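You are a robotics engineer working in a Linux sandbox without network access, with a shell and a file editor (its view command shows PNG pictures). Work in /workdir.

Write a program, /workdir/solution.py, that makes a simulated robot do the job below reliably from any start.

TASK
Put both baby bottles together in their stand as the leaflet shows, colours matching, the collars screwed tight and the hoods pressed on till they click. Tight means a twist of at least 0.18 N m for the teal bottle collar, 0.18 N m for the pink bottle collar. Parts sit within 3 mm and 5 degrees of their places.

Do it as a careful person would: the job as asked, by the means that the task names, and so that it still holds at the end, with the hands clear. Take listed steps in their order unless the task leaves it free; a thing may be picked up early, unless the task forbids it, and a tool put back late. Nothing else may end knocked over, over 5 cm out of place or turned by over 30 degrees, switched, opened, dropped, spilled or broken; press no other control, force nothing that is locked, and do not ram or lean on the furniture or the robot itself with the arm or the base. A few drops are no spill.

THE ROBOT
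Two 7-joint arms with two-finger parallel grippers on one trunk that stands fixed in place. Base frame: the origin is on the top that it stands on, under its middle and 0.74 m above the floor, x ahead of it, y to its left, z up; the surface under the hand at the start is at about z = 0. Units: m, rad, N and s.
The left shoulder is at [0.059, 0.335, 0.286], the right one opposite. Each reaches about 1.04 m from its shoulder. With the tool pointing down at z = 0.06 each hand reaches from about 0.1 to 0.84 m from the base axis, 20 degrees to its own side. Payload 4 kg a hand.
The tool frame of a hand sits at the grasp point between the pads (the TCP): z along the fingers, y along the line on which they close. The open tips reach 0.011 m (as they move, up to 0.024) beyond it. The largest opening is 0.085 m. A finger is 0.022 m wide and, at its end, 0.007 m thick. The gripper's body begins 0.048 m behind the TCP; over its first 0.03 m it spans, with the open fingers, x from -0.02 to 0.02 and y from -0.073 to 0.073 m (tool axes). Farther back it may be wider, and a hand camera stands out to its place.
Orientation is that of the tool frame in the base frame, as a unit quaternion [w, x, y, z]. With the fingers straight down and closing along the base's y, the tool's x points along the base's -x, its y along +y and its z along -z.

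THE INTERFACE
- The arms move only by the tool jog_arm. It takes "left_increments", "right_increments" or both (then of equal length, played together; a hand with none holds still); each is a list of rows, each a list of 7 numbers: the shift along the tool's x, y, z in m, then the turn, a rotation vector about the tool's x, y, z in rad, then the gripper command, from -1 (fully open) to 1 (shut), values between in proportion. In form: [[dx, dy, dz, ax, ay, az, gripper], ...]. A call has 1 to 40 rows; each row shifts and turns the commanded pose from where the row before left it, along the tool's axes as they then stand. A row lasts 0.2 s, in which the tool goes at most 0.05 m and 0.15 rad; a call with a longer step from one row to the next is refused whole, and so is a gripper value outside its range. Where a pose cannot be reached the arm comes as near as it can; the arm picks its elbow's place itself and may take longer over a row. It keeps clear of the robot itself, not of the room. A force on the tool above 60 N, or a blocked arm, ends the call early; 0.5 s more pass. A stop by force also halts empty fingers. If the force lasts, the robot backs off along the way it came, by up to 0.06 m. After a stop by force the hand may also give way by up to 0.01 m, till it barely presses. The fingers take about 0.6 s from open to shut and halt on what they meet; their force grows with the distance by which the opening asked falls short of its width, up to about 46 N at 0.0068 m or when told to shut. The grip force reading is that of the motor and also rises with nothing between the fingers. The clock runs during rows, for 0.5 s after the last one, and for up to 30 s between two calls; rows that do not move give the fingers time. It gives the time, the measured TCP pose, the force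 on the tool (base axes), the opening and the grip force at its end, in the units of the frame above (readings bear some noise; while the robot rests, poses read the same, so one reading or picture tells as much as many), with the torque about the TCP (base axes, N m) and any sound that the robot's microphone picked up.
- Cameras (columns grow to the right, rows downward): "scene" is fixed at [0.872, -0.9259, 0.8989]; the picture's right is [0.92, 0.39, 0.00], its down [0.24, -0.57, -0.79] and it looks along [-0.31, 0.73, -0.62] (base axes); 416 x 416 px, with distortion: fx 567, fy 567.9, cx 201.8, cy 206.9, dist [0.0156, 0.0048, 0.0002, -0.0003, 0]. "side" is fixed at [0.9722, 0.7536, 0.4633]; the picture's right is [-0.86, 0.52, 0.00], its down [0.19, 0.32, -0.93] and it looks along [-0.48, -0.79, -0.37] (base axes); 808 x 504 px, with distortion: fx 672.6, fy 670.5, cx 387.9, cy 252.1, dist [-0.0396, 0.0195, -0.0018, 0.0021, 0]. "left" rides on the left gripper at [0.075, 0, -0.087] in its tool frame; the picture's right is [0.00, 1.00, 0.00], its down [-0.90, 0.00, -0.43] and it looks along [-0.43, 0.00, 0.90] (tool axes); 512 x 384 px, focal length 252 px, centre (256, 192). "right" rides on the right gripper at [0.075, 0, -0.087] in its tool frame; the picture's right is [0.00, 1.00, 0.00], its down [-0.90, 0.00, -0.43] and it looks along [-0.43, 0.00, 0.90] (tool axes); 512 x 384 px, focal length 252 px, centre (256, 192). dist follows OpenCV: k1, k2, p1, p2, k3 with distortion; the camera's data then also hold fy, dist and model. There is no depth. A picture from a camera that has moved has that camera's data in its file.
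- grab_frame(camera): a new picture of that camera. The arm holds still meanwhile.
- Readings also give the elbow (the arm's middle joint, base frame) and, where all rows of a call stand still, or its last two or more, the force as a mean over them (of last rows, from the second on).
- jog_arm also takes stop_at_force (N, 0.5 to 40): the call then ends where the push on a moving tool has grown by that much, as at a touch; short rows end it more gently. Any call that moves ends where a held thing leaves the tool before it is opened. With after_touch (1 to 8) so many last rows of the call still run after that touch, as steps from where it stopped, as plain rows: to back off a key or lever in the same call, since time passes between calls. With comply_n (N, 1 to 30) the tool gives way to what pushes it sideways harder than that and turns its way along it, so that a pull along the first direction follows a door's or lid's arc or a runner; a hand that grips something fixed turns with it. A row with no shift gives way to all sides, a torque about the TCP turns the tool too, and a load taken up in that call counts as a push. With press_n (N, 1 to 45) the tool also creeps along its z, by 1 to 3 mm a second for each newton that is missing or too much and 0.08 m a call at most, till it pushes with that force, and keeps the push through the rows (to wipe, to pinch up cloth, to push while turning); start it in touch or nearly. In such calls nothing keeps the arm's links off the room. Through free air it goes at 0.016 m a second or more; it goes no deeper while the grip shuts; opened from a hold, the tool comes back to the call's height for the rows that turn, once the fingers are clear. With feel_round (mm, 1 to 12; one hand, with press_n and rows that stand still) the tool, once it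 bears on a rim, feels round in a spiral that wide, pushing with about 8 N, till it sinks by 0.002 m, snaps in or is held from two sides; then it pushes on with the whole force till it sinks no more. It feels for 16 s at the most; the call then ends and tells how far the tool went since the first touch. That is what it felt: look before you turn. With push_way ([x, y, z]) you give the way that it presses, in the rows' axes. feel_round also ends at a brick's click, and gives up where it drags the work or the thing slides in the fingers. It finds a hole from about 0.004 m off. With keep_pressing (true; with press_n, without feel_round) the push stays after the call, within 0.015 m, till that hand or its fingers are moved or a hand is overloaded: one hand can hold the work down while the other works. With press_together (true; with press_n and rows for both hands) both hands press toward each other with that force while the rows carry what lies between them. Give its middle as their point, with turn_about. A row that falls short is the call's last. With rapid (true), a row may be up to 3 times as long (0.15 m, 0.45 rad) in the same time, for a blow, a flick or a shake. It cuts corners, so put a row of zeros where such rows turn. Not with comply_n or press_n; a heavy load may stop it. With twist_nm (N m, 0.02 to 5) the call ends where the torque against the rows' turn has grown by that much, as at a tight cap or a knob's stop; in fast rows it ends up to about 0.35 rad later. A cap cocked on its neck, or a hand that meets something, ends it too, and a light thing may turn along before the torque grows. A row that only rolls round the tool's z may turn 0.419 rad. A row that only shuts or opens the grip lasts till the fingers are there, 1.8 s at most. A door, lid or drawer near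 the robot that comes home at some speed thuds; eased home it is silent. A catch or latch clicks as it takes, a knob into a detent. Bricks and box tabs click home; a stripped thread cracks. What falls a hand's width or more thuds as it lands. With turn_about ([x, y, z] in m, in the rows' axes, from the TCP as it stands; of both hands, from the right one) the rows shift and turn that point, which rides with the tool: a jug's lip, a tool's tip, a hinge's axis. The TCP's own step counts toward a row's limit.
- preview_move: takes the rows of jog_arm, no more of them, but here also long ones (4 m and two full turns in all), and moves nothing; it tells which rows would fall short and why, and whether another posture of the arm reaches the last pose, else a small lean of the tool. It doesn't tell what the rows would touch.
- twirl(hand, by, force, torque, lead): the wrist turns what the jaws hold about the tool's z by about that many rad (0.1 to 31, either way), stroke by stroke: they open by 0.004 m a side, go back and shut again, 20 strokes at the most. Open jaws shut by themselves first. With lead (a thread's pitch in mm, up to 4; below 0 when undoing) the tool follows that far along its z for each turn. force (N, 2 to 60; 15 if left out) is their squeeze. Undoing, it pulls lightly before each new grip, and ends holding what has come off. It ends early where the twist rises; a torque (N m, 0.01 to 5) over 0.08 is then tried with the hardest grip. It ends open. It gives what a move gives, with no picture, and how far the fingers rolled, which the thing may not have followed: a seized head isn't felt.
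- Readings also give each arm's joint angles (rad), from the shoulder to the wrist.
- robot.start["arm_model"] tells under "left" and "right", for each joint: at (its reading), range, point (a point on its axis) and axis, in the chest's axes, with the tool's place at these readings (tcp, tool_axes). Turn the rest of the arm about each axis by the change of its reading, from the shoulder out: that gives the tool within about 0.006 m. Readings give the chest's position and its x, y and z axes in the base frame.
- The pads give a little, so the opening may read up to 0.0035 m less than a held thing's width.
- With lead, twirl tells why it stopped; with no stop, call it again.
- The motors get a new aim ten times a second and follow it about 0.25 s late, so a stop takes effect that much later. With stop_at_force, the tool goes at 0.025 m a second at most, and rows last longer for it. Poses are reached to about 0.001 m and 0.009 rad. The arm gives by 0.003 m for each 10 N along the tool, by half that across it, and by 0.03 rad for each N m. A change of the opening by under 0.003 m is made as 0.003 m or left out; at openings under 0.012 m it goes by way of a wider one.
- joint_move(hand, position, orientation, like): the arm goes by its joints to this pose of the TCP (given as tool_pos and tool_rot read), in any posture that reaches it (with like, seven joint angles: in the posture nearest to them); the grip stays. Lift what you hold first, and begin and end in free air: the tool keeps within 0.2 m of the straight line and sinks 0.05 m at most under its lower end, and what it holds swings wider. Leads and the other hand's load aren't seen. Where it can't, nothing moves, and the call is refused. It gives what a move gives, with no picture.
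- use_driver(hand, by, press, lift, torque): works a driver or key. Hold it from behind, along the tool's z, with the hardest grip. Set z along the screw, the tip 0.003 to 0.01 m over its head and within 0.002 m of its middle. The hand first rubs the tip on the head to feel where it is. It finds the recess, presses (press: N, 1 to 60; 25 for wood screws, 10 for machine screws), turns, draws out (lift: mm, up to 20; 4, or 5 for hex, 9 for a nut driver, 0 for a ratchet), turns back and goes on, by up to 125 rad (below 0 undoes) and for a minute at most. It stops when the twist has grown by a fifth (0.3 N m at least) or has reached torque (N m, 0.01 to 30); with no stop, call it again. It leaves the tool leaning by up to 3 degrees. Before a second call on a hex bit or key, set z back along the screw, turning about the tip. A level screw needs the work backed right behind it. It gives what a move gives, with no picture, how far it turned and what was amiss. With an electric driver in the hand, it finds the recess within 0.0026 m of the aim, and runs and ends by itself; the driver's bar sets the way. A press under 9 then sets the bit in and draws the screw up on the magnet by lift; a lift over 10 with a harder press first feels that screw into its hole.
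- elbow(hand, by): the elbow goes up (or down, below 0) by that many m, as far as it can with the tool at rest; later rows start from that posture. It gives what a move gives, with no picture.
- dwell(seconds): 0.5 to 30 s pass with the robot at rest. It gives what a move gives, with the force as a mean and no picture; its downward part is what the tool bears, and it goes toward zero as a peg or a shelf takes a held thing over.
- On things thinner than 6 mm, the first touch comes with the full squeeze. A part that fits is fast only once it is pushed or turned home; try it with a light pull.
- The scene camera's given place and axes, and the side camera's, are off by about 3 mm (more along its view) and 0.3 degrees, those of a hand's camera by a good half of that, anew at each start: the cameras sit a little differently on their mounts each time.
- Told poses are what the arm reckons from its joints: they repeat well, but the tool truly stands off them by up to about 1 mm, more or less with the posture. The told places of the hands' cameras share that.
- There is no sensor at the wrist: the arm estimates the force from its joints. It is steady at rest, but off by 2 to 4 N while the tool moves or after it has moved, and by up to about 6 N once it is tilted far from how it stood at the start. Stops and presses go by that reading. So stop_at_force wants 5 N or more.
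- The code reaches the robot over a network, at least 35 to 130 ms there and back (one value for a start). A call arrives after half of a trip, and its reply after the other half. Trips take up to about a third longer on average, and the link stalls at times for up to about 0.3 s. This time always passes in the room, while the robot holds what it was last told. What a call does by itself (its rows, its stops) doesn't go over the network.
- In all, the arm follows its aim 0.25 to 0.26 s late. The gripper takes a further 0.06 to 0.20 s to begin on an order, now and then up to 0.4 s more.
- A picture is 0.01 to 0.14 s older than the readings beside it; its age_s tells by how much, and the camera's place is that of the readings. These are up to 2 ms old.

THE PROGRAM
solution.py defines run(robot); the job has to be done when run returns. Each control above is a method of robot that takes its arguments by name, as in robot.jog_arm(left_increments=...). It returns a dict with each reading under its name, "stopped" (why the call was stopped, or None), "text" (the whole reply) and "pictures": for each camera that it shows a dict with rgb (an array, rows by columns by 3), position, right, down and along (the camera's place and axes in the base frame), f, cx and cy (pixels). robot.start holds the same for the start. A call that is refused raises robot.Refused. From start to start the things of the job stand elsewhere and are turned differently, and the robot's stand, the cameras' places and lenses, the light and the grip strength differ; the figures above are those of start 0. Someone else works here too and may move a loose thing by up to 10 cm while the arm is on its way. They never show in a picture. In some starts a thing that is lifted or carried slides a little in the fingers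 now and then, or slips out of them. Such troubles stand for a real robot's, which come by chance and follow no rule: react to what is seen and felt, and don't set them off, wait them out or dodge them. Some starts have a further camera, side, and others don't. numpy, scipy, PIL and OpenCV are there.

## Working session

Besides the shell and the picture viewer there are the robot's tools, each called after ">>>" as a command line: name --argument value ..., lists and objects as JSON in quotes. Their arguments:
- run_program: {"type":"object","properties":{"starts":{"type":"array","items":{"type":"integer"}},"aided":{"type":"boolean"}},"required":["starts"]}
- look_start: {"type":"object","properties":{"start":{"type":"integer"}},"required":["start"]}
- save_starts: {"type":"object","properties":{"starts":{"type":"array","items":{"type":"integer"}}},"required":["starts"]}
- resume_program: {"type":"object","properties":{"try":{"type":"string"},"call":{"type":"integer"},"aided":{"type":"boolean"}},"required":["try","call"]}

Start 0 reads:
time_s: 0.0
left_tool_pos: [0.4089, 0.2098, 0.2905]
left_tool_rot: [0.002, 0.0, 1.0, 0.0]
left_force: [0.0, 0.0, 0.0]
left_wrist_torque: [0.0, 0.0, 0.0]
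left_grip_width: 0.0853
left_grasp_force: 0.1
left_joint angles: [-0.159, 0.215, -0.597, 1.714, 0.127, 1.25, 2.676]
left_elbow: [0.1441, 0.3501, 0.698]
right_tool_pos: [0.4508, -0.0869, 0.3235]
right_tool_rot: [-0.001, 0.0, 1.0, 0.0]
right_force: [0.0, 0.0, 0.0]
right_wrist_torque: [0.0, 0.0, 0.0]
right_grip_width: 0.0853
right_grasp_force: 0.0
right_joint angles: [0.279, 0.4, -0.422, 1.342, 0.159, 1.436, 2.449]
right_elbow: [0.216, -0.2912, 0.6749]
chest position: [-0.0001, -0.0002, 0.2858]
chest axes: [[1.0, 0.0, 0.0], [0.0, 1.0, 0.0], [0.0, 0.0, 1.0]]
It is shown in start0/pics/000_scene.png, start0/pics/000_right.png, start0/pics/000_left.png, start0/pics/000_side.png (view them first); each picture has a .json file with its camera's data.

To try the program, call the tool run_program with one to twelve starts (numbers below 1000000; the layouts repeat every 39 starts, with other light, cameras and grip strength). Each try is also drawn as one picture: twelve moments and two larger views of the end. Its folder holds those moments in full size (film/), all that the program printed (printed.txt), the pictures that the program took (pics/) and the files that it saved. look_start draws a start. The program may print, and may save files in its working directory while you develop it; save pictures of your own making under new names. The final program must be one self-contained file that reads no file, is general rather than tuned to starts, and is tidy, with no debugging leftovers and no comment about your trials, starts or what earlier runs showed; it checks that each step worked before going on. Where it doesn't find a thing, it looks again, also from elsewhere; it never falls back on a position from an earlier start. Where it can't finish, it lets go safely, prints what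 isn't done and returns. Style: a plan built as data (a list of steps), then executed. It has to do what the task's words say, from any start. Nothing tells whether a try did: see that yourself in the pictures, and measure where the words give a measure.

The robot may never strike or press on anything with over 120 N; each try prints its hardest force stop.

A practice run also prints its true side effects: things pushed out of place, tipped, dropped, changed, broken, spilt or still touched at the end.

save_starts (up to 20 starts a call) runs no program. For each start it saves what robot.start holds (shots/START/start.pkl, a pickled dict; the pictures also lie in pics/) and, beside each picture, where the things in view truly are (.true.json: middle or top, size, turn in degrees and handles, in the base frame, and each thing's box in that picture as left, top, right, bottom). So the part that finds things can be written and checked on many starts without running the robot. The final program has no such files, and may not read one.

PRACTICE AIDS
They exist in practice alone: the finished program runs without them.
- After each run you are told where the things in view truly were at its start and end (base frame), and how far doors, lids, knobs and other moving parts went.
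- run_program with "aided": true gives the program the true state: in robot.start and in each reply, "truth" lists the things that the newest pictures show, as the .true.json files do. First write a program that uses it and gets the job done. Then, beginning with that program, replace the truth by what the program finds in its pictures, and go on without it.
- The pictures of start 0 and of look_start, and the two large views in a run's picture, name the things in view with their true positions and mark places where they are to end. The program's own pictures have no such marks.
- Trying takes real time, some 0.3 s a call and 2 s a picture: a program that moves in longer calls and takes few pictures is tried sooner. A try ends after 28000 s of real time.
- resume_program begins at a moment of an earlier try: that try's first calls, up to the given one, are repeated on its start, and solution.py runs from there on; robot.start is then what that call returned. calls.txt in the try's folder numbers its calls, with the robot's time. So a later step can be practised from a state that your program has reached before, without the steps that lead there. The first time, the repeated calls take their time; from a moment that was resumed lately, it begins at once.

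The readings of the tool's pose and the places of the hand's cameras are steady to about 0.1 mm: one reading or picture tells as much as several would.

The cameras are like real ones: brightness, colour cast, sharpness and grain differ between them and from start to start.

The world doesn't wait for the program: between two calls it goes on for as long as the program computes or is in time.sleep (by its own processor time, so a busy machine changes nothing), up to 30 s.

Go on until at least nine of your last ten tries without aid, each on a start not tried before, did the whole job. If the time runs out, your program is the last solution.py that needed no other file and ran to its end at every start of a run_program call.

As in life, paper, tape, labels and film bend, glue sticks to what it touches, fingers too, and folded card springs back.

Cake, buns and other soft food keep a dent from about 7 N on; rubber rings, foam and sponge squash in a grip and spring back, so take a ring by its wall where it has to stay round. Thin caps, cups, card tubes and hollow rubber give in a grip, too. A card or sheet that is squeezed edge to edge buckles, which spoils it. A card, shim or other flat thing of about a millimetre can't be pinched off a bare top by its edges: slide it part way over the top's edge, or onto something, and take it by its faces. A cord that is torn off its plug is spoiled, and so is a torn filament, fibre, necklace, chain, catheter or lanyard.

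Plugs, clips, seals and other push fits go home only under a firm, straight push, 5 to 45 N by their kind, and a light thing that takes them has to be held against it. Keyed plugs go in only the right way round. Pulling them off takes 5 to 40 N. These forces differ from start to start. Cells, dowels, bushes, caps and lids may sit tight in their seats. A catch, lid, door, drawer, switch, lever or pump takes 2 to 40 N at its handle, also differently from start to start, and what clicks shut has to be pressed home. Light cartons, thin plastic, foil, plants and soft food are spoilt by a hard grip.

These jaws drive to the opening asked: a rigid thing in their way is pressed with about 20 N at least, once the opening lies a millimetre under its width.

```bash
cd /workdir && ls -laR . | head -50 && cat start0/pics/*.json
```

```text
.:
total 16
drwxr-xr-x  4 agent agent 4096 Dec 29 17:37 .
drwxr-xr-x 22 root  root  4096 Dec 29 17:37 ..
drwxr-xr-x  2 agent agent 4096 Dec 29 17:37 pics
drwxr-xr-x  3 agent agent 4096 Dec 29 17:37 start0

./pics:
total 8
drwxr-xr-x 2 agent agent 4096 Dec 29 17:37 .
drwxr-xr-x 4 agent agent 4096 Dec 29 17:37 ..

./start0:
total 12
drwxr-xr-x 3 agent agent 4096 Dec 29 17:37 .
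drwxr-xr-x 4 agent agent 4096 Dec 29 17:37 ..
drwxr-xr-x 2 agent agent 4096 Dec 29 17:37 pics

./start0/pics:
total 1492
drwxr-xr-x 2 agent agent   4096 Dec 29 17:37 .
drwxr-xr-x 3 agent agent   4096 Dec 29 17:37 ..
-rw-r--r-- 1 agent agent    195 Jan  1  1970 000_left.json
-rw-r--r-- 1 agent agent 286873 Jan  1  1970 000_left.png
-rw-r--r-- 1 agent agent    197 Jan  1  1970 000_right.json
-rw-r--r-- 1 agent agent 261702 Jan  1  1970 000_right.png
-rw-r--r-- 1 agent agent    275 Jan  1  1970 000_scene.json
-rw-r--r-- 1 agent agent 298660 Jan  1  1970 000_scene.png
-rw-r--r-- 1 agent agent    275 Jan  1  1970 000_side.json
-rw-r--r-- 1 agent agent 649284 Jan  1  1970 000_side.png
{"position": [0.3339, 0.2107, 0.378], "right": [0.0021, 1.0, -0.001], "down": [0.9009, -0.0015, 0.4339], "along": [0.4339, -0.0017, -0.9009], "f": 252.5, "cx": 256.0, "cy": 192.0, "age_s": 0.021}{"position": [0.3749, -0.087, 0.4101], "right": [0.0013, 1.0, -0.0008], "down": [0.9034, -0.0008, 0.4289], "along": [0.4289, -0.0013, -0.9034], "f": 252.5, "cx": 256.0, "cy": 192.0, "age_s": 0.023}{"position": [0.872, -0.9259, 0.8989], "right": [0.9218, 0.3878, 0.0], "down": [0.2392, -0.5685, -0.7872], "along": [-0.3052, 0.7256, -0.6168], "f": 567.0, "cx": 201.8, "cy": 206.9, "fy": 567.9, "dist": [0.0156, 0.0048, 0.0002, -0.0003, 0], "model": "radial", "age_s": 0.111}{"position": [0.9722, 0.7536, 0.4633], "right": [-0.8567, 0.5158, 0.0], "down": [0.1928, 0.3202, -0.9275], "along": [-0.4784, -0.7947, -0.3737], "f": 672.6, "cx": 387.9, "cy": 252.1, "fy": 670.5, "dist": [-0.0396, 0.0195, -0.0018, 0.0021, 0], "model": "radial", "age_s": 0.1}
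```

View /workdir/start0/pics/000_scene.png

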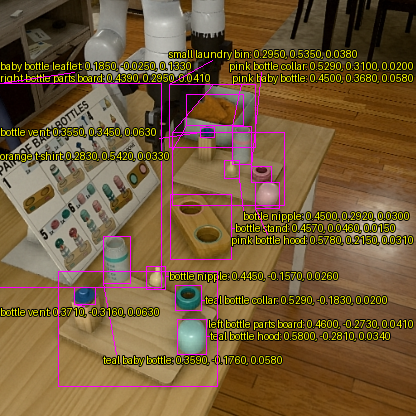

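View /workdir/start0/pics/000_right.png

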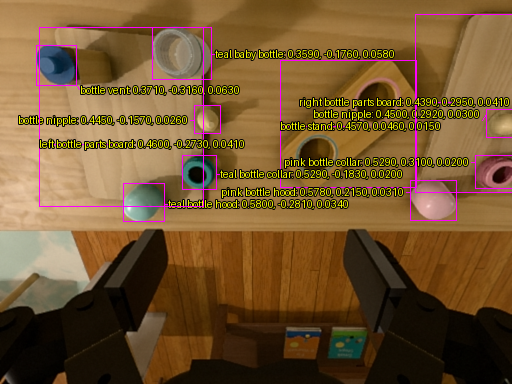

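View /workdir/start0/pics/000_left.png

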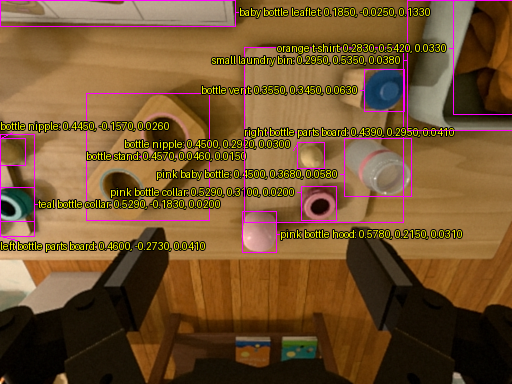

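View /workdir/start0/pics/000_side.png

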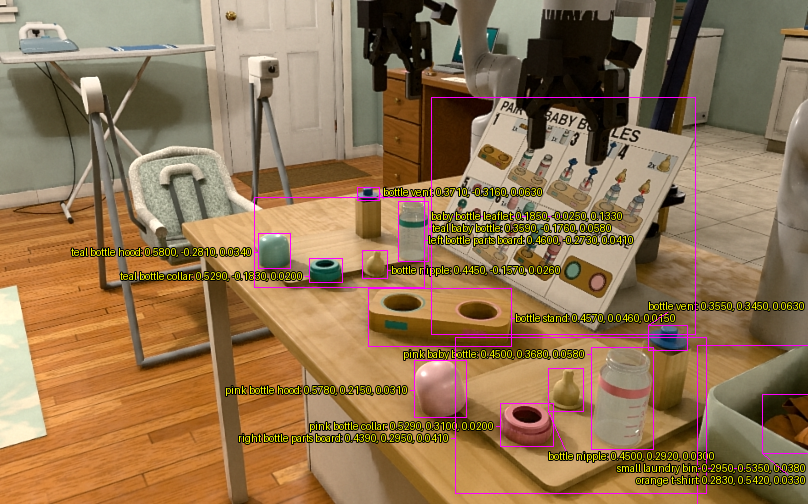

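>>> save_starts --starts '[0,1,2,3,4,5,6,7,8,9,10,11,12,13,14,15,16,17,18,19]'

```text
shots/0: start.pkl, pics/000_scene.true.json, pics/000_right.true.json, pics/000_left.true.json, pics/000_side.true.json
shots/1: start.pkl, pics/000_scene.true.json, pics/000_right.true.json, pics/000_left.true.json, pics/000_side.true.json
shots/2: start.pkl, pics/000_scene.true.json, pics/000_right.true.json, pics/000_left.true.json, pics/000_side.true.json
shots/3: start.pkl, pics/000_scene.true.json, pics/000_right.true.json, pics/000_left.true.json, pics/000_side.true.json
shots/4: start.pkl, pics/000_scene.true.json, pics/000_right.true.json, pics/000_left.true.json, pics/000_side.true.json
shots/5: start.pkl, pics/000_scene.true.json, pics/000_right.true.json, pics/000_left.true.json, pics/000_side.true.json
shots/6: start.pkl, pics/000_scene.true.json, pics/000_right.true.json, pics/000_left.true.json, pics/000_side.true.json
shots/7: start.pkl, pics/000_scene.true.json, pics/000_right.true.json, pics/000_left.true.json, pics/000_side.true.json
shots/8: start.pkl, pics/000_scene.true.json, pics/000_right.true.json, pics/000_left.true.json, pics/000_side.true.json
shots/9: start.pkl, pics/000_scene.true.json, pics/000_right.true.json, pics/000_left.true.json, pics/000_side.true.json
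shots/10: start.pkl, pics/000_scene.true.json, pics/000_right.true.json, pics/000_left.true.json, pics/000_side.true.json
shots/11: start.pkl, pics/000_scene.true.json, pics/000_right.true.json, pics/000_left.true.json, pics/000_side.true.json
shots/12: start.pkl, pics/000_scene.true.json, pics/000_right.true.json, pics/000_left.true.json, pics/000_side.true.json
shots/13: start.pkl, pics/000_scene.true.json, pics/000_right.true.json, pics/000_left.true.json, pics/000_side.true.json
shots/14: start.pkl, pics/000_scene.true.json, pics/000_right.true.json, pics/000_left.true.json, pics/000_side.true.json
shots/15: start.pkl, pics/000_scene.true.json, pics/000_right.true.json, pics/000_left.true.json, pics/000_side.true.json
shots/16: start.pkl, pics/000_scene.true.json, pics/000_right.true.json, pics/000_left.true.json, pics/000_side.true.json
shots/17: start.pkl, pics/000_scene.true.json, pics/000_right.true.json, pics/000_left.true.json, pics/000_side.true.json
shots/18: start.pkl, pics/000_scene.true.json, pics/000_right.true.json, pics/000_left.true.json, pics/000_side.true.json
shots/19: start.pkl, pics/000_scene.true.json, pics/000_right.true.json, pics/000_left.true.json, pics/000_side.true.json
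```

```bash
cd /workdir && ls -R shots | head -40; ls pics | head; nproc; free -g; python3 -c "import cv2,numpy,scipy;print(cv2.__version__,numpy.__version__,scipy.__version__)"; python3 --version; pip list 2>/dev/null
```

```text
shots:
0
1
10
11
12
13
14
15
16
17
18
19
2
3
4
5
6
7
8
9

shots/0:
pics
start.pkl

shots/0/pics:
000_left.json
000_left.png
000_left.true.json
000_right.json
000_right.png
000_right.true.json
000_scene.json
000_scene.png
000_scene.true.json
000_side.json
000_side.png
000_side.true.json

2
               total        used        free      shared  buff/cache   available
Mem:               3           0           3           0           0           3
Swap:              0           0           0
4.12.0 2.3.5 1.16.1
Python 3.13.15
```

>>> save_starts --starts '[20,21,22,23,24,25,26,27,28,29,30,31,32,33,34,35,36,37,38]'

```text
shots/20: start.pkl, pics/000_scene.true.json, pics/000_right.true.json, pics/000_left.true.json, pics/000_side.true.json
shots/21: start.pkl, pics/000_scene.true.json, pics/000_right.true.json, pics/000_left.true.json, pics/000_side.true.json
shots/22: start.pkl, pics/000_scene.true.json, pics/000_right.true.json, pics/000_left.true.json, pics/000_side.true.json
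shots/23: start.pkl, pics/000_scene.true.json, pics/000_right.true.json, pics/000_left.true.json, pics/000_side.true.json
shots/24: start.pkl, pics/000_scene.true.json, pics/000_right.true.json, pics/000_left.true.json, pics/000_side.true.json
shots/25: start.pkl, pics/000_scene.true.json, pics/000_right.true.json, pics/000_left.true.json, pics/000_side.true.json
shots/26: start.pkl, pics/000_scene.true.json, pics/000_right.true.json, pics/000_left.true.json, pics/000_side.true.json
shots/27: start.pkl, pics/000_scene.true.json, pics/000_right.true.json, pics/000_left.true.json, pics/000_side.true.json
shots/28: start.pkl, pics/000_scene.true.json, pics/000_right.true.json, pics/000_left.true.json, pics/000_side.true.json
shots/29: start.pkl, pics/000_scene.true.json, pics/000_right.true.json, pics/000_left.true.json, pics/000_side.true.json
shots/30: start.pkl, pics/000_scene.true.json, pics/000_right.true.json, pics/000_left.true.json, pics/000_side.true.json
shots/31: start.pkl, pics/000_scene.true.json, pics/000_right.true.json, pics/000_left.true.json, pics/000_side.true.json
shots/32: start.pkl, pics/000_scene.true.json, pics/000_right.true.json, pics/000_left.true.json, pics/000_side.true.json
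shots/33: start.pkl, pics/000_scene.true.json, pics/000_right.true.json, pics/000_left.true.json, pics/000_side.true.json
shots/34: start.pkl, pics/000_scene.true.json, pics/000_right.true.json, pics/000_left.true.json, pics/000_side.true.json
shots/35: start.pkl, pics/000_scene.true.json, pics/000_right.true.json, pics/000_left.true.json, pics/000_side.true.json
shots/36: start.pkl, pics/000_scene.true.json, pics/000_right.true.json, pics/000_left.true.json, pics/000_side.true.json
shots/37: start.pkl, pics/000_scene.true.json, pics/000_right.true.json, pics/000_left.true.json, pics/000_side.true.json
shots/38: start.pkl, pics/000_scene.true.json, pics/000_right.true.json, pics/000_left.true.json, pics/000_side.true.json
```

```bash
cd /workdir && cat shots/0/pics/000_scene.true.json; echo; cat shots/0/pics/000_right.true.json; echo; python3 -c "
import pickle
d=pickle.load(open('shots/0/start.pkl','rb'))
for k,v in d.items():
    if k=='pictures':
        for c,p in v.items(): print(c,{a:(b.shape if hasattr(b,'shape') else b) for a,b in p.items()})
    else: print(k,':',v)
"; python3 -c "
import pkgutil
print(sorted(m.name for m in pkgutil.iter_modules() if 'site-packages' in str(m.module_finder)))"
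```

```text
{"time_s": 0.0, "things": [{"name": "bottle stand", "centre": [0.457, 0.046, 0.015], "size": [0.2, 0.088, 0.03], "yaw": 135.0, "tilt": 0, "foot_top_z": [0.0, 0.03], "box": [170, 194, 231, 259]}, {"name": "teal baby bottle", "centre": [0.359, -0.176, 0.058], "size": [0.052, 0.052, 0.098], "yaw": -18.0, "tilt": 0, "foot_top_z": [0.009, 0.107], "box": [103, 236, 130, 283]}, {"name": "bottle vent", "centre": [0.371, -0.316, 0.063], "size": [0.041, 0.041, 0.081], "yaw": 85.0, "tilt": 0, "foot_top_z": [0.022, 0.103], "box": [74, 287, 95, 304]}, {"name": "bottle nipple", "centre": [0.445, -0.157, 0.026], "size": [0.041, 0.041, 0.042], "yaw": 178.0, "tilt": 19, "foot_top_z": [0.0, 0.053], "box": [146, 266, 165, 289]}, {"name": "pink baby bottle", "centre": [0.45, 0.368, 0.058], "size": [0.052, 0.052, 0.098], "yaw": -179.0, "tilt": 0, "foot_top_z": [0.009, 0.107], "box": [232, 126, 251, 164]}, {"name": "bottle vent", "centre": [0.355, 0.345, 0.063], "size": [0.041, 0.041, 0.081], "yaw": 90.0, "tilt": 0, "foot_top_z": [0.022, 0.103], "box": [200, 127, 214, 137]}, {"name": "bottle nipple", "centre": [0.45, 0.292, 0.03], "size": [0.041, 0.041, 0.042], "yaw": 95.0, "tilt": 0, "foot_top_z": [0.009, 0.051], "box": [224, 160, 239, 178]}, {"name": "teal bottle collar", "centre": [0.529, -0.183, 0.02], "size": [0.055, 0.055, 0.021], "yaw": 151.0, "tilt": 0, "foot_top_z": [0.009, 0.03], "box": [175, 285, 201, 310]}, {"name": "teal bottle hood", "centre": [0.58, -0.281, 0.034], "size": [0.055, 0.055, 0.05], "yaw": -124.0, "tilt": 0, "foot_top_z": [0.009, 0.059], "box": [177, 319, 206, 354]}, {"name": "pink bottle collar", "centre": [0.529, 0.31, 0.02], "size": [0.055, 0.055, 0.021], "yaw": 170.0, "tilt": 0, "foot_top_z": [0.009, 0.03], "box": [251, 166, 271, 182]}, {"name": "pink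 bottle hood", "centre": [0.578, 0.215, 0.031], "size": [0.055, 0.055, 0.05], "yaw": -131.0, "tilt": 15, "foot_top_z": [-0.002, 0.065], "box": [255, 182, 279, 208]}, {"name": "right bottle parts board", "centre": [0.439, 0.295, 0.041], "size": [0.2, 0.26, 0.082], "yaw": 90.0, "tilt": 0, "foot_top_z": [0.0, 0.082], "box": [172, 132, 284, 205]}, {"name": "baby bottle leaflet", "centre": [0.185, -0.025, 0.133], "size": [0.42, 0.193, 0.265], "yaw": 89.0, "tilt": 0, "foot_top_z": [0.0, 0.265], "box": [-12, 83, 161, 287]}, {"name": "left bottle parts board", "centre": [0.46, -0.273, 0.041], "size": [0.2, 0.26, 0.082], "yaw": 85.0, "tilt": 0, "foot_top_z": [0.0, 0.082], "box": [58, 271, 217, 386]}, {"name": "small laundry bin", "centre": [0.295, 0.535, 0.038], "size": [0.23, 0.21, 0.075], "yaw": 90.0, "tilt": 0, "foot_top_z": [0.0, 0.075], "box": [169, 84, 255, 147]}, {"name": "orange t-shirt", "centre": [0.283, 0.542, 0.033], "corners": [[0.238, 0.615, 0.013], [0.199, 0.508, 0.021], [0.341, 0.46, 0.007], [0.389, 0.595, 0.009]], "top_z": 0.097, "own_corners": [[0.338, 0.573, 0.006], [0.327, 0.507, 0.006], [0.302, 0.458, 0.008], [0.255, 0.566, 0.005]], "lies_open": 0.21, "neck": [0.283, 0.48, 0.031], "box": [186, 94, 243, 125]}]}
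{"time_s": 0.0, "things": [{"name": "bottle stand", "centre": [0.457, 0.046, 0.015], "size": [0.2, 0.088, 0.03], "yaw": 135.0, "tilt": 0, "foot_top_z": [0.0, 0.03], "box": [280, 60, 416, 187]}, {"name": "teal baby bottle", "centre": [0.359, -0.176, 0.058], "size": [0.052, 0.052, 0.098], "yaw": -18.0, "tilt": 0, "foot_top_z": [0.009, 0.107], "box": [152, 27, 211, 79]}, {"name": "bottle vent", "centre": [0.371, -0.316, 0.063], "size": [0.041, 0.041, 0.081], "yaw": 85.0, "tilt": 0, "foot_top_z": [0.022, 0.103], "box": [36, 45, 76, 85]}, {"name": "bottle nipple", "centre": [0.445, -0.157, 0.026], "size": [0.041, 0.041, 0.042], "yaw": 178.0, "tilt": 19, "foot_top_z": [0.0, 0.053], "box": [194, 105, 220, 133]}, {"name": "pink baby bottle", "centre": [0.45, 0.368, 0.058], "size": [0.052, 0.052, 0.098], "yaw": -179.0, "tilt": 0, "foot_top_z": [0.009, 0.107]}, {"name": "bottle vent", "centre": [0.355, 0.345, 0.063], "size": [0.041, 0.041, 0.081], "yaw": 90.0, "tilt": 0, "foot_top_z": [0.022, 0.103]}, {"name": "bottle nipple", "centre": [0.45, 0.292, 0.03], "size": [0.041, 0.041, 0.042], "yaw": 95.0, "tilt": 0, "foot_top_z": [0.009, 0.051], "box": [486, 109, 512, 137]}, {"name": "teal bottle collar", "centre": [0.529, -0.183, 0.02], "size": [0.055, 0.055, 0.021], "yaw": 151.0, "tilt": 0, "foot_top_z": [0.009, 0.03], "box": [182, 155, 216, 189]}, {"name": "teal bottle hood", "centre": [0.58, -0.281, 0.034], "size": [0.055, 0.055, 0.05], "yaw": -124.0, "tilt": 0, "foot_top_z": [0.009, 0.059], "box": [123, 183, 164, 221]}, {"name": "pink bottle collar", "centre": [0.529, 0.31, 0.02], "size": [0.055, 0.055, 0.021], "yaw": 170.0, "tilt": 0, "foot_top_z": [0.009, 0.03], "box": [475, 155, 512, 188]}, {"name": "pink bottle hood", "centre": [0.578, 0.215, 0.031], "size": [0.055, 0.055, 0.05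], "yaw": -131.0, "tilt": 15, "foot_top_z": [-0.002, 0.065], "box": [410, 180, 456, 220]}, {"name": "right bottle parts board", "centre": [0.439, 0.295, 0.041], "size": [0.2, 0.26, 0.082], "yaw": 90.0, "tilt": 0, "foot_top_z": [0.0, 0.082], "box": [415, 14, 512, 192]}, {"name": "baby bottle leaflet", "centre": [0.185, -0.025, 0.133], "size": [0.42, 0.193, 0.265], "yaw": 89.0, "tilt": 0, "foot_top_z": [0.0, 0.265]}, {"name": "left bottle parts board", "centre": [0.46, -0.273, 0.041], "size": [0.2, 0.26, 0.082], "yaw": 85.0, "tilt": 0, "foot_top_z": [0.0, 0.082], "box": [39, 27, 203, 206]}, {"name": "small laundry bin", "centre": [0.295, 0.535, 0.038], "size": [0.23, 0.21, 0.075], "yaw": 90.0, "tilt": 0, "foot_top_z": [0.0, 0.075]}, {"name": "orange t-shirt", "centre": [0.283, 0.542, 0.033], "corners": [[0.238, 0.615, 0.013], [0.199, 0.508, 0.021], [0.341, 0.46, 0.007], [0.389, 0.595, 0.009]], "top_z": 0.097, "own_corners": [[0.338, 0.573, 0.006], [0.327, 0.507, 0.006], [0.302, 0.458, 0.008], [0.255, 0.566, 0.005]], "lies_open": 0.21, "neck": [0.283, 0.48, 0.031]}]}
stopped : None
text : time_s: 0.0
left_tool_pos: [0.4089, 0.2098, 0.2905]
left_tool_rot: [0.002, 0.0, 1.0, 0.0]
left_force: [0.0, 0.0, 0.0]
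left_wrist_torque: [0.0, 0.0, 0.0]
left_grip_width: 0.0853
left_grasp_force: 0.1
left_joint angles: [-0.159, 0.215, -0.597, 1.714, 0.127, 1.25, 2.676]
left_elbow: [0.1441, 0.3501, 0.698]
right_tool_pos: [0.4508, -0.0869, 0.3235]
right_tool_rot: [-0.001, 0.0, 1.0, 0.0]
right_force: [0.0, 0.0, 0.0]
right_wrist_torque: [0.0, 0.0, 0.0]
right_grip_width: 0.0853
right_grasp_force: 0.0
right_joint angles: [0.279, 0.4, -0.422, 1.342, 0.159, 1.436, 2.449]
right_elbow: [0.216, -0.2912, 0.6749]
chest position: [-0.0001, -0.0002, 0.2858]
chest axes: [[1.0, 0.0, 0.0], [0.0, 1.0, 0.0], [0.0, 0.0, 1.0]]
time_s : 0.0
left_tool_pos : [0.4089, 0.2098, 0.2905]
left_tool_rot : [0.002, 0.0, 1.0, 0.0]
left_force : [0.0, 0.0, 0.0]
left_wrist_torque : [0.0, 0.0, 0.0]
left_grip_width : 0.0853
left_grasp_force : 0.1
left_joint angles : [-0.159, 0.215, -0.597, 1.714, 0.127, 1.25, 2.676]
left_elbow : [0.1441, 0.3501, 0.698]
right_tool_pos : [0.4508, -0.0869, 0.3235]
right_tool_rot : [-0.001, 0.0, 1.0, 0.0]
right_force : [0.0, 0.0, 0.0]
right_wrist_torque : [0.0, 0.0, 0.0]
right_grip_width : 0.0853
right_grasp_force : 0.0
right_joint angles : [0.279, 0.4, -0.422, 1.342, 0.159, 1.436, 2.449]
right_elbow : [0.216, -0.2912, 0.6749]
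chest position : [-0.0001, -0.0002, 0.2858]
chest axes : [[1.0, 0.0, 0.0], [0.0, 1.0, 0.0], [0.0, 0.0, 1.0]]
scene {'position': (3,), 'right': (3,), 'down': (3,), 'along': (3,), 'f': 567.0, 'cx': 201.8, 'cy': 206.9, 'fy': 567.9, 'dist': (5,), 'model': 'radial', 'age_s': 0.111, 'rgb': (416, 416, 3)}
right {'position': (3,), 'right': (3,), 'down': (3,), 'along': (3,), 'f': 252.5, 'cx': 256.0, 'cy': 192.0, 'age_s': 0.023, 'rgb': (384, 512, 3)}
left {'position': (3,), 'right': (3,), 'down': (3,), 'along': (3,), 'f': 252.5, 'cx': 256.0, 'cy': 192.0, 'age_s': 0.021, 'rgb': (384, 512, 3)}
side {'position': (3,), 'right': (3,), 'down': (3,), 'along': (3,), 'f': 672.6, 'cx': 387.9, 'cy': 252.1, 'fy': 670.5, 'dist': (5,), 'model': 'radial', 'age_s': 0.1, 'rgb': (504, 808, 3)}
arm_model : {'left': {'at': [-0.15952, 0.21502, -0.59638, 1.71304, 0.12811, 1.24931, 2.67559], 'range': [[-3.05433, 3.05433], [-2.19911, 2.19911], [-3.05433, 3.05433], [0.03491, 2.53073], [-3.05433, 3.05433], [-2.04204, 2.04204], [-3.05433, 3.05433]], 'point': [[0.06, 0.33, -0.1283], [0.0591, 0.3353, 0.0], [0.1025, 0.3487, 0.2056], [0.1442, 0.3501, 0.4119], [0.3184, 0.2554, 0.3473], [0.4082, 0.2101, 0.3141], [0.4086, 0.2099, 0.1467]], 'axis': [[0.0, 0.0, -1.0], [-0.1589, 0.9873, 0.0], [0.2107, 0.0339, 0.977], [0.4103, 0.904, -0.1199], [0.8484, -0.4266, -0.3133], [0.4497, 0.8932, 0.0014], [0.0031, 0.0, -1.0]], 'slides': [False, False, False, False, False, False, False], 'tcp': [0.4091, 0.2099, 0.0046], 'tool_axes': [[-1.0, 0.0004, -0.0031], [0.0004, 1.0, 0.0], [0.0031, 0.0, -1.0]]}, 'right': {'at': [0.2796, 0.39898, -0.42202, 1.34163, 0.15952, 1.43641, 2.44852], 'range': [[-3.05433, 3.05433], [-2.19911, 2.19911], [-3.05433, 3.05433], [0.03491, 2.53073], [-3.05433, 3.05433], [-2.04204, 2.04204], [-3.05433, 3.05433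]], 'point': [[0.06, -0.33, -0.1283], [0.0615, -0.3352, 0.0], [0.1418, -0.3187, 0.1939], [0.2164, -0.2913, 0.3888], [0.3712, -0.1543, 0.3615], [0.4518, -0.087, 0.3471], [0.4513, -0.0868, 0.1796]], 'axis': [[0.0, 0.0, 1.0], [-0.276, 0.9612, 0.0], [-0.3734, -0.1072, -0.9215], [-0.6145, 0.7727, 0.1591], [-0.7616, -0.6337, 0.1359], [-0.6394, 0.7689, 0.0017], [0.0026, -0.0001, 1.0]], 'slides': [False, False, False, False, False, False, False], 'tcp': [0.4509, -0.0868, 0.0376], 'tool_axes': [[-1.0, -0.0006, 0.0026], [-0.0006, 1.0, 0.0001], [-0.0026, 0.0001, -1.0]]}}
['OpenGL', 'PIL', 'absl', 'etils', 'fsspec', 'glfw', 'importlib_resources', 'mujoco', 'numpy', 'scipy', 'typing_extensions', 'zipp']
```

View /workdir/shots/0/pics/000_side.png

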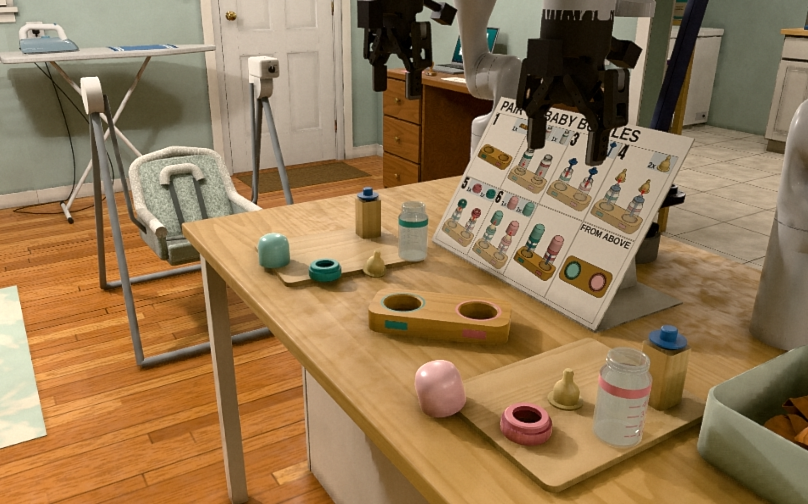

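```bash
cd /workdir && mkdir -p tmp && cat > tools.py <<'EOF'
import json,glob,pickle,numpy as np,cv2
def truth(s):
    out={}
    for f in sorted(glob.glob(f'/workdir/shots/{s}/pics/*.true.json')):
        for t in json.load(open(f))['things']:
            k=(t['name'],tuple(t['centre']))
            out[k]=t
    return list(out.values())
def start(s): return pickle.load(open(f'/workdir/shots/{s}/start.pkl','rb'))
EOF
python3 -c "
from tools import *
for s in range(39):
    d=start(s)
    print('---',s,list(d['pictures']),d['left_tool_pos'],d['right_tool_pos'],d['chest position'])
    for t in sorted(truth(s),key=lambda t:t['name']):
        print('  ',t['name'],t['centre'],t.get('size'),t.get('yaw'),t.get('tilt'),t.get('foot_top_z'))
" > tmp/all.txt; head -150 tmp/all.txt
python3 -c "
import cv2
im=cv2.imread('shots/0/pics/000_side.png')[90:340,420:700]
cv2.imwrite('tmp/a.png',cv2.resize(im,None,fx=4,fy=4,interpolation=cv2.INTER_CUBIC))"
```

```text
--- 0 ['scene', 'right', 'left', 'side'] [0.4089, 0.2098, 0.2905] [0.4508, -0.0869, 0.3235] [-0.0001, -0.0002, 0.2858]
   baby bottle leaflet [0.185, -0.025, 0.133] [0.42, 0.193, 0.265] 89.0 0 [0.0, 0.265]
   bottle nipple [0.445, -0.157, 0.026] [0.041, 0.041, 0.042] 178.0 19 [0.0, 0.053]
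   bottle nipple [0.45, 0.292, 0.03] [0.041, 0.041, 0.042] 95.0 0 [0.009, 0.051]
   bottle stand [0.457, 0.046, 0.015] [0.2, 0.088, 0.03] 135.0 0 [0.0, 0.03]
   bottle vent [0.371, -0.316, 0.063] [0.041, 0.041, 0.081] 85.0 0 [0.022, 0.103]
   bottle vent [0.355, 0.345, 0.063] [0.041, 0.041, 0.081] 90.0 0 [0.022, 0.103]
   left bottle parts board [0.46, -0.273, 0.041] [0.2, 0.26, 0.082] 85.0 0 [0.0, 0.082]
   orange t-shirt [0.283, 0.542, 0.033] None None None None
   pink baby bottle [0.45, 0.368, 0.058] [0.052, 0.052, 0.098] -179.0 0 [0.009, 0.107]
   pink bottle collar [0.529, 0.31, 0.02] [0.055, 0.055, 0.021] 170.0 0 [0.009, 0.03]
   pink bottle hood [0.578, 0.215, 0.031] [0.055, 0.055, 0.05] -131.0 15 [-0.002, 0.065]
   right bottle parts board [0.439, 0.295, 0.041] [0.2, 0.26, 0.082] 90.0 0 [0.0, 0.082]
   small laundry bin [0.295, 0.535, 0.038] [0.23, 0.21, 0.075] 90.0 0 [0.0, 0.075]
   teal baby bottle [0.359, -0.176, 0.058] [0.052, 0.052, 0.098] -18.0 0 [0.009, 0.107]
   teal bottle collar [0.529, -0.183, 0.02] [0.055, 0.055, 0.021] 151.0 0 [0.009, 0.03]
   teal bottle hood [0.58, -0.281, 0.034] [0.055, 0.055, 0.05] -124.0 0 [0.009, 0.059]
--- 1 ['scene', 'right', 'left', 'side'] [0.4391, 0.1363, 0.336] [0.4269, -0.1699, 0.2613] [0.0001, -0.0001, 0.2856]
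   baby bottle leaflet [0.211, 0.063, 0.133] [0.42, 0.193, 0.265] 94.0 0 [0.0, 0.265]
   bottle nipple [0.632, -0.385, 0.027] [0.041, 0.041, 0.042] 23.0 23 [-0.001, 0.056]
   bottle nipple [0.424, 0.157, 0.03] [0.041, 0.041, 0.042] 138.0 0 [0.009, 0.051]
   bottle stand [0.477, -0.068, 0.015] [0.2, 0.088, 0.03] -23.0 0 [0.0, 0.03]
   bottle vent [0.421, -0.326, 0.063] [0.041, 0.041, 0.081] 88.0 0 [0.022, 0.103]
   bottle vent [0.459, 0.252, 0.063] [0.041, 0.041, 0.081] 94.0 0 [0.022, 0.103]
   left bottle parts board [0.507, -0.279, 0.041] [0.2, 0.26, 0.082] 88.0 0 [0.0, 0.082]
   pink baby bottle [0.523, 0.189, 0.058] [0.052, 0.052, 0.098] -165.0 0 [0.009, 0.107]
   pink bottle collar [0.603, 0.314, 0.019] [0.055, 0.055, 0.021] -175.0 19 [0.0, 0.038]
   pink bottle hood [0.636, 0.21, 0.034] [0.055, 0.055, 0.05] 157.0 0 [0.009, 0.059]
   right bottle parts board [0.547, 0.207, 0.041] [0.2, 0.26, 0.082] 94.0 0 [0.0, 0.082]
   teal baby bottle [0.417, -0.197, 0.058] [0.052, 0.052, 0.098] 177.0 0 [0.009, 0.107]
   teal bottle collar [0.518, -0.234, 0.02] [0.055, 0.055, 0.021] 88.0 0 [0.009, 0.03]
   teal bottle hood [0.548, -0.363, 0.034] [0.055, 0.055, 0.05] -85.0 0 [0.009, 0.059]
--- 2 ['scene', 'right', 'left', 'side'] [0.4416, 0.1282, 0.3397] [0.4649, -0.2815, 0.3434] [0.0001, -0.0001, 0.2859]
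   baby bottle leaflet [0.209, -0.023, 0.133] [0.42, 0.193, 0.265] 78.0 0 [0.0, 0.265]
   bottle nipple [0.603, -0.378, 0.03] [0.041, 0.041, 0.042] -33.0 0 [0.009, 0.051]
   bottle nipple [0.593, 0.26, 0.03] [0.041, 0.041, 0.042] -36.0 0 [0.009, 0.051]
   bottle stand [0.479, -0.068, 0.015] [0.2, 0.088, 0.03] 1.0 0 [0.0, 0.03]
   bottle vent [0.468, -0.359, 0.063] [0.041, 0.041, 0.081] 102.0 0 [0.022, 0.103]
   bottle vent [0.444, 0.26, 0.063] [0.041, 0.041, 0.081] 88.0 0 [0.022, 0.103]
   left bottle parts board [0.541, -0.293, 0.041] [0.2, 0.26, 0.082] 102.0 0 [0.0, 0.082]
   pink baby bottle [0.398, 0.121, 0.058] [0.052, 0.052, 0.098] -39.0 0 [0.009, 0.107]
   pink bottle collar [0.551, 0.137, 0.02] [0.055, 0.055, 0.021] 23.0 0 [0.009, 0.03]
   pink bottle hood [0.665, 0.164, 0.032] [0.055, 0.055, 0.05] 14.0 19 [-0.002, 0.067]
   right bottle parts board [0.527, 0.206, 0.041] [0.2, 0.26, 0.082] 88.0 0 [0.0, 0.082]
   teal baby bottle [0.497, -0.231, 0.058] [0.052, 0.052, 0.098] -107.0 0 [0.009, 0.107]
   teal bottle collar [0.604, -0.193, 0.02] [0.055, 0.055, 0.021] -109.0 0 [0.009, 0.03]
   teal bottle hood [0.613, -0.282, 0.034] [0.055, 0.055, 0.05] 18.0 0 [0.009, 0.059]
--- 3 ['scene', 'right', 'left', 'side'] [0.5105, 0.3971, 0.3441] [0.4557, -0.0552, 0.2715] [0.0001, -0.0001, 0.2859]
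   baby bottle leaflet [0.176, 0.005, 0.133] [0.42, 0.193, 0.265] 86.0 0 [0.0, 0.265]
   bottle nipple [0.464, -0.091, 0.03] [0.041, 0.041, 0.042] -95.0 0 [0.009, 0.051]
   bottle nipple [0.494, 0.435, 0.026] [0.041, 0.041, 0.042] -78.0 19 [-0.001, 0.054]
   bottle stand [0.431, 0.099, 0.015] [0.2, 0.088, 0.03] 174.0 0 [0.0, 0.03]
   bottle vent [0.385, -0.182, 0.063] [0.041, 0.041, 0.081] 86.0 0 [0.022, 0.103]
   bottle vent [0.396, 0.365, 0.063] [0.041, 0.041, 0.081] 93.0 0 [0.022, 0.103]
   left bottle parts board [0.473, -0.139, 0.041] [0.2, 0.26, 0.082] 86.0 0 [0.0, 0.082]
   orange t-shirt [0.283, 0.592, 0.033] None None None None
   pink baby bottle [0.411, 0.271, 0.058] [0.052, 0.052, 0.098] 93.0 0 [0.009, 0.107]
   pink bottle collar [0.517, 0.234, 0.02] [0.055, 0.055, 0.021] -178.0 0 [0.009, 0.03]
   pink bottle hood [0.59, 0.295, 0.034] [0.055, 0.055, 0.05] -16.0 0 [0.009, 0.059]
   right bottle parts board [0.484, 0.32, 0.041] [0.2, 0.26, 0.082] 93.0 0 [0.0, 0.082]
   small laundry bin [0.295, 0.585, 0.038] [0.23, 0.21, 0.075] 90.0 0 [0.0, 0.075]
   teal baby bottle [0.502, -0.163, 0.058] [0.052, 0.052, 0.098] 95.0 0 [0.009, 0.107]
   teal bottle collar [0.584, -0.069, 0.02] [0.055, 0.055, 0.021] 144.0 0 [0.009, 0.03]
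   teal bottle hood [0.611, -0.2, 0.032] [0.055, 0.055, 0.05] -114.0 17 [-0.002, 0.066]
--- 4 ['scene', 'right', 'left', 'side'] [0.453, 0.082, 0.3014] [0.4116, -0.2047, 0.3341] [0.0002, 0.0, 0.2857]
   baby bottle leaflet [0.218, -0.036, 0.133] [0.42, 0.193, 0.265] 92.0 0 [0.0, 0.265]
   bottle nipple [0.617, -0.477, 0.026] [0.041, 0.041, 0.042] 103.0 18 [-0.001, 0.053]
   bottle nipple [0.537, 0.209, 0.03] [0.041, 0.041, 0.042] -132.0 0 [0.009, 0.051]
   bottle stand [0.462, -0.126, 0.015] [0.2, 0.088, 0.03] 80.0 0 [0.0, 0.03]
   bottle vent [0.444, -0.428, 0.063] [0.041, 0.041, 0.081] 95.0 0 [0.022, 0.103]
   bottle vent [0.444, 0.179, 0.063] [0.041, 0.041, 0.081] 91.0 0 [0.022, 0.103]
   left bottle parts board [0.524, -0.37, 0.041] [0.2, 0.26, 0.082] 95.0 0 [0.0, 0.082]
   orange t-shirt [0.333, 0.392, 0.033] None None None None
   pink baby bottle [0.339, 0.066, 0.044] [0.052, 0.052, 0.098] 27.0 62 [-0.006, 0.095]
   pink bottle collar [0.557, 0.036, 0.02] [0.055, 0.055, 0.021] 80.0 0 [0.009, 0.03]
   pink bottle hood [0.652, 0.239, 0.03] [0.055, 0.055, 0.05] 82.0 12 [-0.002, 0.062]
   right bottle parts board [0.53, 0.131, 0.041] [0.2, 0.26, 0.082] 91.0 0 [0.0, 0.082]
   small laundry bin [0.345, 0.385, 0.038] [0.23, 0.21, 0.075] 90.0 0 [0.0, 0.075]
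   teal baby bottle [0.51, -0.431, 0.058] [0.052, 0.052, 0.098] -172.0 0 [0.009, 0.107]
   teal bottle collar [0.576, -0.283, 0.02] [0.055, 0.055, 0.021] -31.0 0 [0.009, 0.03]
   teal bottle hood [0.396, -0.343, 0.034] [0.055, 0.055, 0.05] 163.0 0 [0.009, 0.059]
--- 5 ['scene', 'right', 'left', 'side'] [0.4307, 0.1636, 0.2541] [0.4156, -0.1969, 0.3364] [-0.0001, 0.0, 0.2859]
   baby bottle leaflet [0.217, -0.057, 0.133] [0.42, 0.193, 0.265] 98.0 0 [0.0, 0.265]
   bottle nipple [0.581, -0.2, 0.03] [0.041, 0.041, 0.042] -17.0 0 [0.009, 0.051]
   bottle nipple [0.576, 0.219, 0.03] [0.041, 0.041, 0.042] 166.0 0 [0.009, 0.051]
   bottle stand [0.509, -0.034, 0.015] [0.2, 0.088, 0.03] 103.0 0 [0.0, 0.03]
   bottle vent [0.422, -0.318, 0.063] [0.041, 0.041, 0.081] 91.0 0 [0.022, 0.103]
   bottle vent [0.422, 0.279, 0.063] [0.041, 0.041, 0.081] 90.0 0 [0.022, 0.103]
   left bottle parts board [0.506, -0.267, 0.041] [0.2, 0.26, 0.082] 91.0 0 [0.0, 0.082]
   orange t-shirt [0.333, 0.492, 0.033] None None None None
   pink baby bottle [0.384, 0.156, 0.058] [0.052, 0.052, 0.098] -86.0 0 [0.009, 0.107]
   pink bottle collar [0.575, 0.123, 0.018] [0.055, 0.055, 0.021] -72.0 16 [-0.002, 0.037]
   pink bottle hood [0.623, 0.295, 0.034] [0.055, 0.055, 0.05] 2.0 0 [0.009, 0.059]
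   right bottle parts board [0.507, 0.23, 0.041] [0.2, 0.26, 0.082] 90.0 0 [0.0, 0.082]
   small laundry bin [0.345, 0.485, 0.038] [0.23, 0.21, 0.075] 90.0 0 [0.0, 0.075]
   teal baby bottle [0.391, -0.202, 0.058] [0.052, 0.052, 0.098] 5.0 0 [0.009, 0.107]
   teal bottle collar [0.561, -0.376, 0.017] [0.055, 0.055, 0.021] 119.0 15 [-0.002, 0.037]
   teal bottle hood [0.622, -0.277, 0.034] [0.055, 0.055, 0.05] 127.0 0 [0.009, 0.059]
--- 6 ['scene', 'right', 'left', 'side'] [0.4222, 0.1834, 0.3146] [0.4259, -0.1747, 0.299] [0.0001, 0.0001, 0.2858]
   baby bottle leaflet [0.222, 0.024, 0.133] [0.42, 0.193, 0.265] 92.0 0 [0.0, 0.265]
   bottle nipple [0.642, -0.362, 0.03] [0.041, 0.041, 0.042] -85.0 0 [0.009, 0.051]
   bottle nipple [0.521, 0.227, 0.03] [0.041, 0.041, 0.042] 129.0 0 [0.009, 0.051]
   bottle stand [0.506, -0.017, 0.015] [0.2, 0.088, 0.03] -73.0 0 [0.0, 0.03]
   bottle vent [0.434, -0.353, 0.063] [0.041, 0.041, 0.081] 89.0 0 [0.022, 0.103]
   bottle vent [0.413, 0.28, 0.063] [0.041, 0.041, 0.081] 91.0 0 [0.022, 0.103]
   left bottle parts board [0.519, -0.304, 0.041] [0.2, 0.26, 0.082] 89.0 0 [0.0, 0.082]
   orange t-shirt [0.333, 0.492, 0.033] None None None None
   pink baby bottle [0.421, 0.146, 0.058] [0.052, 0.052, 0.098] -7.0 0 [0.009, 0.107]
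   pink bottle collar [0.63, 0.316, 0.017] [0.055, 0.055, 0.021] 70.0 15 [-0.003, 0.038]
   pink bottle hood [0.627, 0.165, 0.034] [0.055, 0.055, 0.05] -82.0 0 [0.009, 0.059]
   right bottle parts board [0.499, 0.232, 0.041] [0.2, 0.26, 0.082] 91.0 0 [0.0, 0.082]
   small laundry bin [0.345, 0.485, 0.038] [0.23, 0.21, 0.075] 90.0 0 [0.0, 0.075]
   teal baby bottle [0.408, -0.263, 0.058] [0.052, 0.052, 0.098] -45.0 0 [0.009, 0.107]
   teal bottle collar [0.655, -0.262, 0.018] [0.055, 0.055, 0.021] -12.0 18 [-0.002, 0.038]
   teal bottle hood [0.557, -0.235, 0.034] [0.055, 0.055, 0.05] 72.0 0 [0.009, 0.059]
--- 7 ['scene', 'right', 'left', 'side'] [0.4483, 0.102, 0.2782] [0.4376, -0.3228, 0.2876] [0.0001, -0.0001, 0.2858]
   baby bottle leaflet [0.22, -0.025, 0.133] [0.42, 0.193, 0.265] 89.0 0 [0.0, 0.265]
   bottle nipple [0.536, -0.455, 0.03] [0.041, 0.041, 0.042] 9.0 0 [0.009, 0.051]
   bottle nipple [0.517, 0.236, 0.03] [0.041, 0.041, 0.042] -8.0 0 [0.009, 0.051]
   bottle stand [0.495, -0.182, 0.015] [0.2, 0.088, 0.03] -13.0 0 [0.0, 0.03]
   bottle vent [0.433, -0.42, 0.063] [0.041, 0.041, 0.081] 91.0 0 [0.022, 0.103]
   bottle vent [0.417, 0.194, 0.063] [0.041, 0.041, 0.081] 87.0 0 [0.022, 0.103]
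   left bottle parts board [0.517, -0.368, 0.041] [0.2, 0.26, 0.082] 91.0 0 [0.0, 0.082]
   orange t-shirt [0.333, 0.392, 0.033] None None None None
   pink baby bottle [0.591, 0.135, 0.058] [0.052, 0.052, 0.098] 86.0 0 [0.009, 0.107]
   pink bottle collar [0.615, 0.044, 0.017] [0.055, 0.055, 0.021] -145.0 16 [-0.001, 0.036]
   pink bottle hood [0.599, 0.217, 0.034] [0.055, 0.055, 0.05] 11.0 0 [0.009, 0.059]
   right bottle parts board [0.499, 0.14, 0.041] [0.2, 0.26, 0.082] 87.0 0 [0.0, 0.082]
   small laundry bin [0.345, 0.385, 0.038] [0.23, 0.21, 0.075] 90.0 0 [0.0, 0.075]
   teal baby bottle [0.424, -0.319, 0.058] [0.052, 0.052, 0.098] 76.0 0 [0.009, 0.107]
   teal bottle collar [0.603, -0.324, 0.02] [0.055, 0.055, 0.021] 132.0 0 [0.009, 0.03]
   teal bottle hood [0.662, -0.431, 0.031] [0.055, 0.055, 0.05] 40.0 15 [-0.003, 0.066]
--- 8 ['scene', 'right', 'left', 'side'] [0.4568, 0.0573, 0.2485] [0.4841, -0.3618, 0.2903] [0.0001, 0.0001, 0.2859]
   baby bottle leaflet [0.226, -0.059, 0.133] [0.42, 0.193, 0.265] 91.0 0 [0.0, 0.265]
   bottle nipple [0.535, -0.465, 0.03] [0.041, 0.041, 0.042] -103.0 0 [0.009, 0.051]
   bottle nipple [0.654, 0.091, 0.03] [0.041, 0.041, 0.042] -172.0 0 [0.009, 0.051]
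   bottle stand [0.523, -0.115, 0.015] [0.2, 0.088, 0.03] -149.0 0 [0.0, 0.03]
   bottle vent [0.435, -0.42, 0.063] [0.041, 0.041, 0.081] 90.0 0 [0.022, 0.103]
   bottle vent [0.447, 0.175, 0.063] [0.041, 0.041, 0.081] 85.0 0 [0.022, 0.103]
   left bottle parts board [0.52, -0.37, 0.041] [0.2, 0.26, 0.082] 90.0 0 [0.0, 0.082]
   orange t-shirt [0.333, 0.392, 0.033] None None None None
   pink baby bottle [0.394, 0.045, 0.058] [0.052, 0.052, 0.098] 154.0 0 [0.009, 0.107]
   pink bottle collar [0.502, 0.083, 0.02] [0.055, 0.055, 0.021] -99.0 0 [0.009, 0.03]
   pink bottle hood [0.632, 0.17, 0.034] [0.055, 0.055, 0.05] 162.0 0 [0.009, 0.059]
   right bottle parts board [0.527, 0.118, 0.041] [0.2, 0.26, 0.082] 85.0 0 [0.0, 0.082]
   small laundry bin [0.345, 0.385, 0.038] [0.23, 0.21, 0.075] 90.0 0 [0.0, 0.075]
   teal baby bottle [0.394, -0.315, 0.058] [0.052, 0.052, 0.098] -148.0 0 [0.009, 0.107]
   teal bottle collar [0.542, -0.321, 0.02] [0.055, 0.055, 0.021] -97.0 0 [0.009, 0.03]
   teal bottle hood [0.651, -0.451, 0.032] [0.055, 0.055, 0.05] 61.0 17 [-0.001, 0.064]
--- 9 ['scene', 'right', 'left', 'side'] [0.4718, 0.2693, 0.2788] [0.433, -0.1541, 0.2837] [0.0, 0.0001, 0.2858]
```

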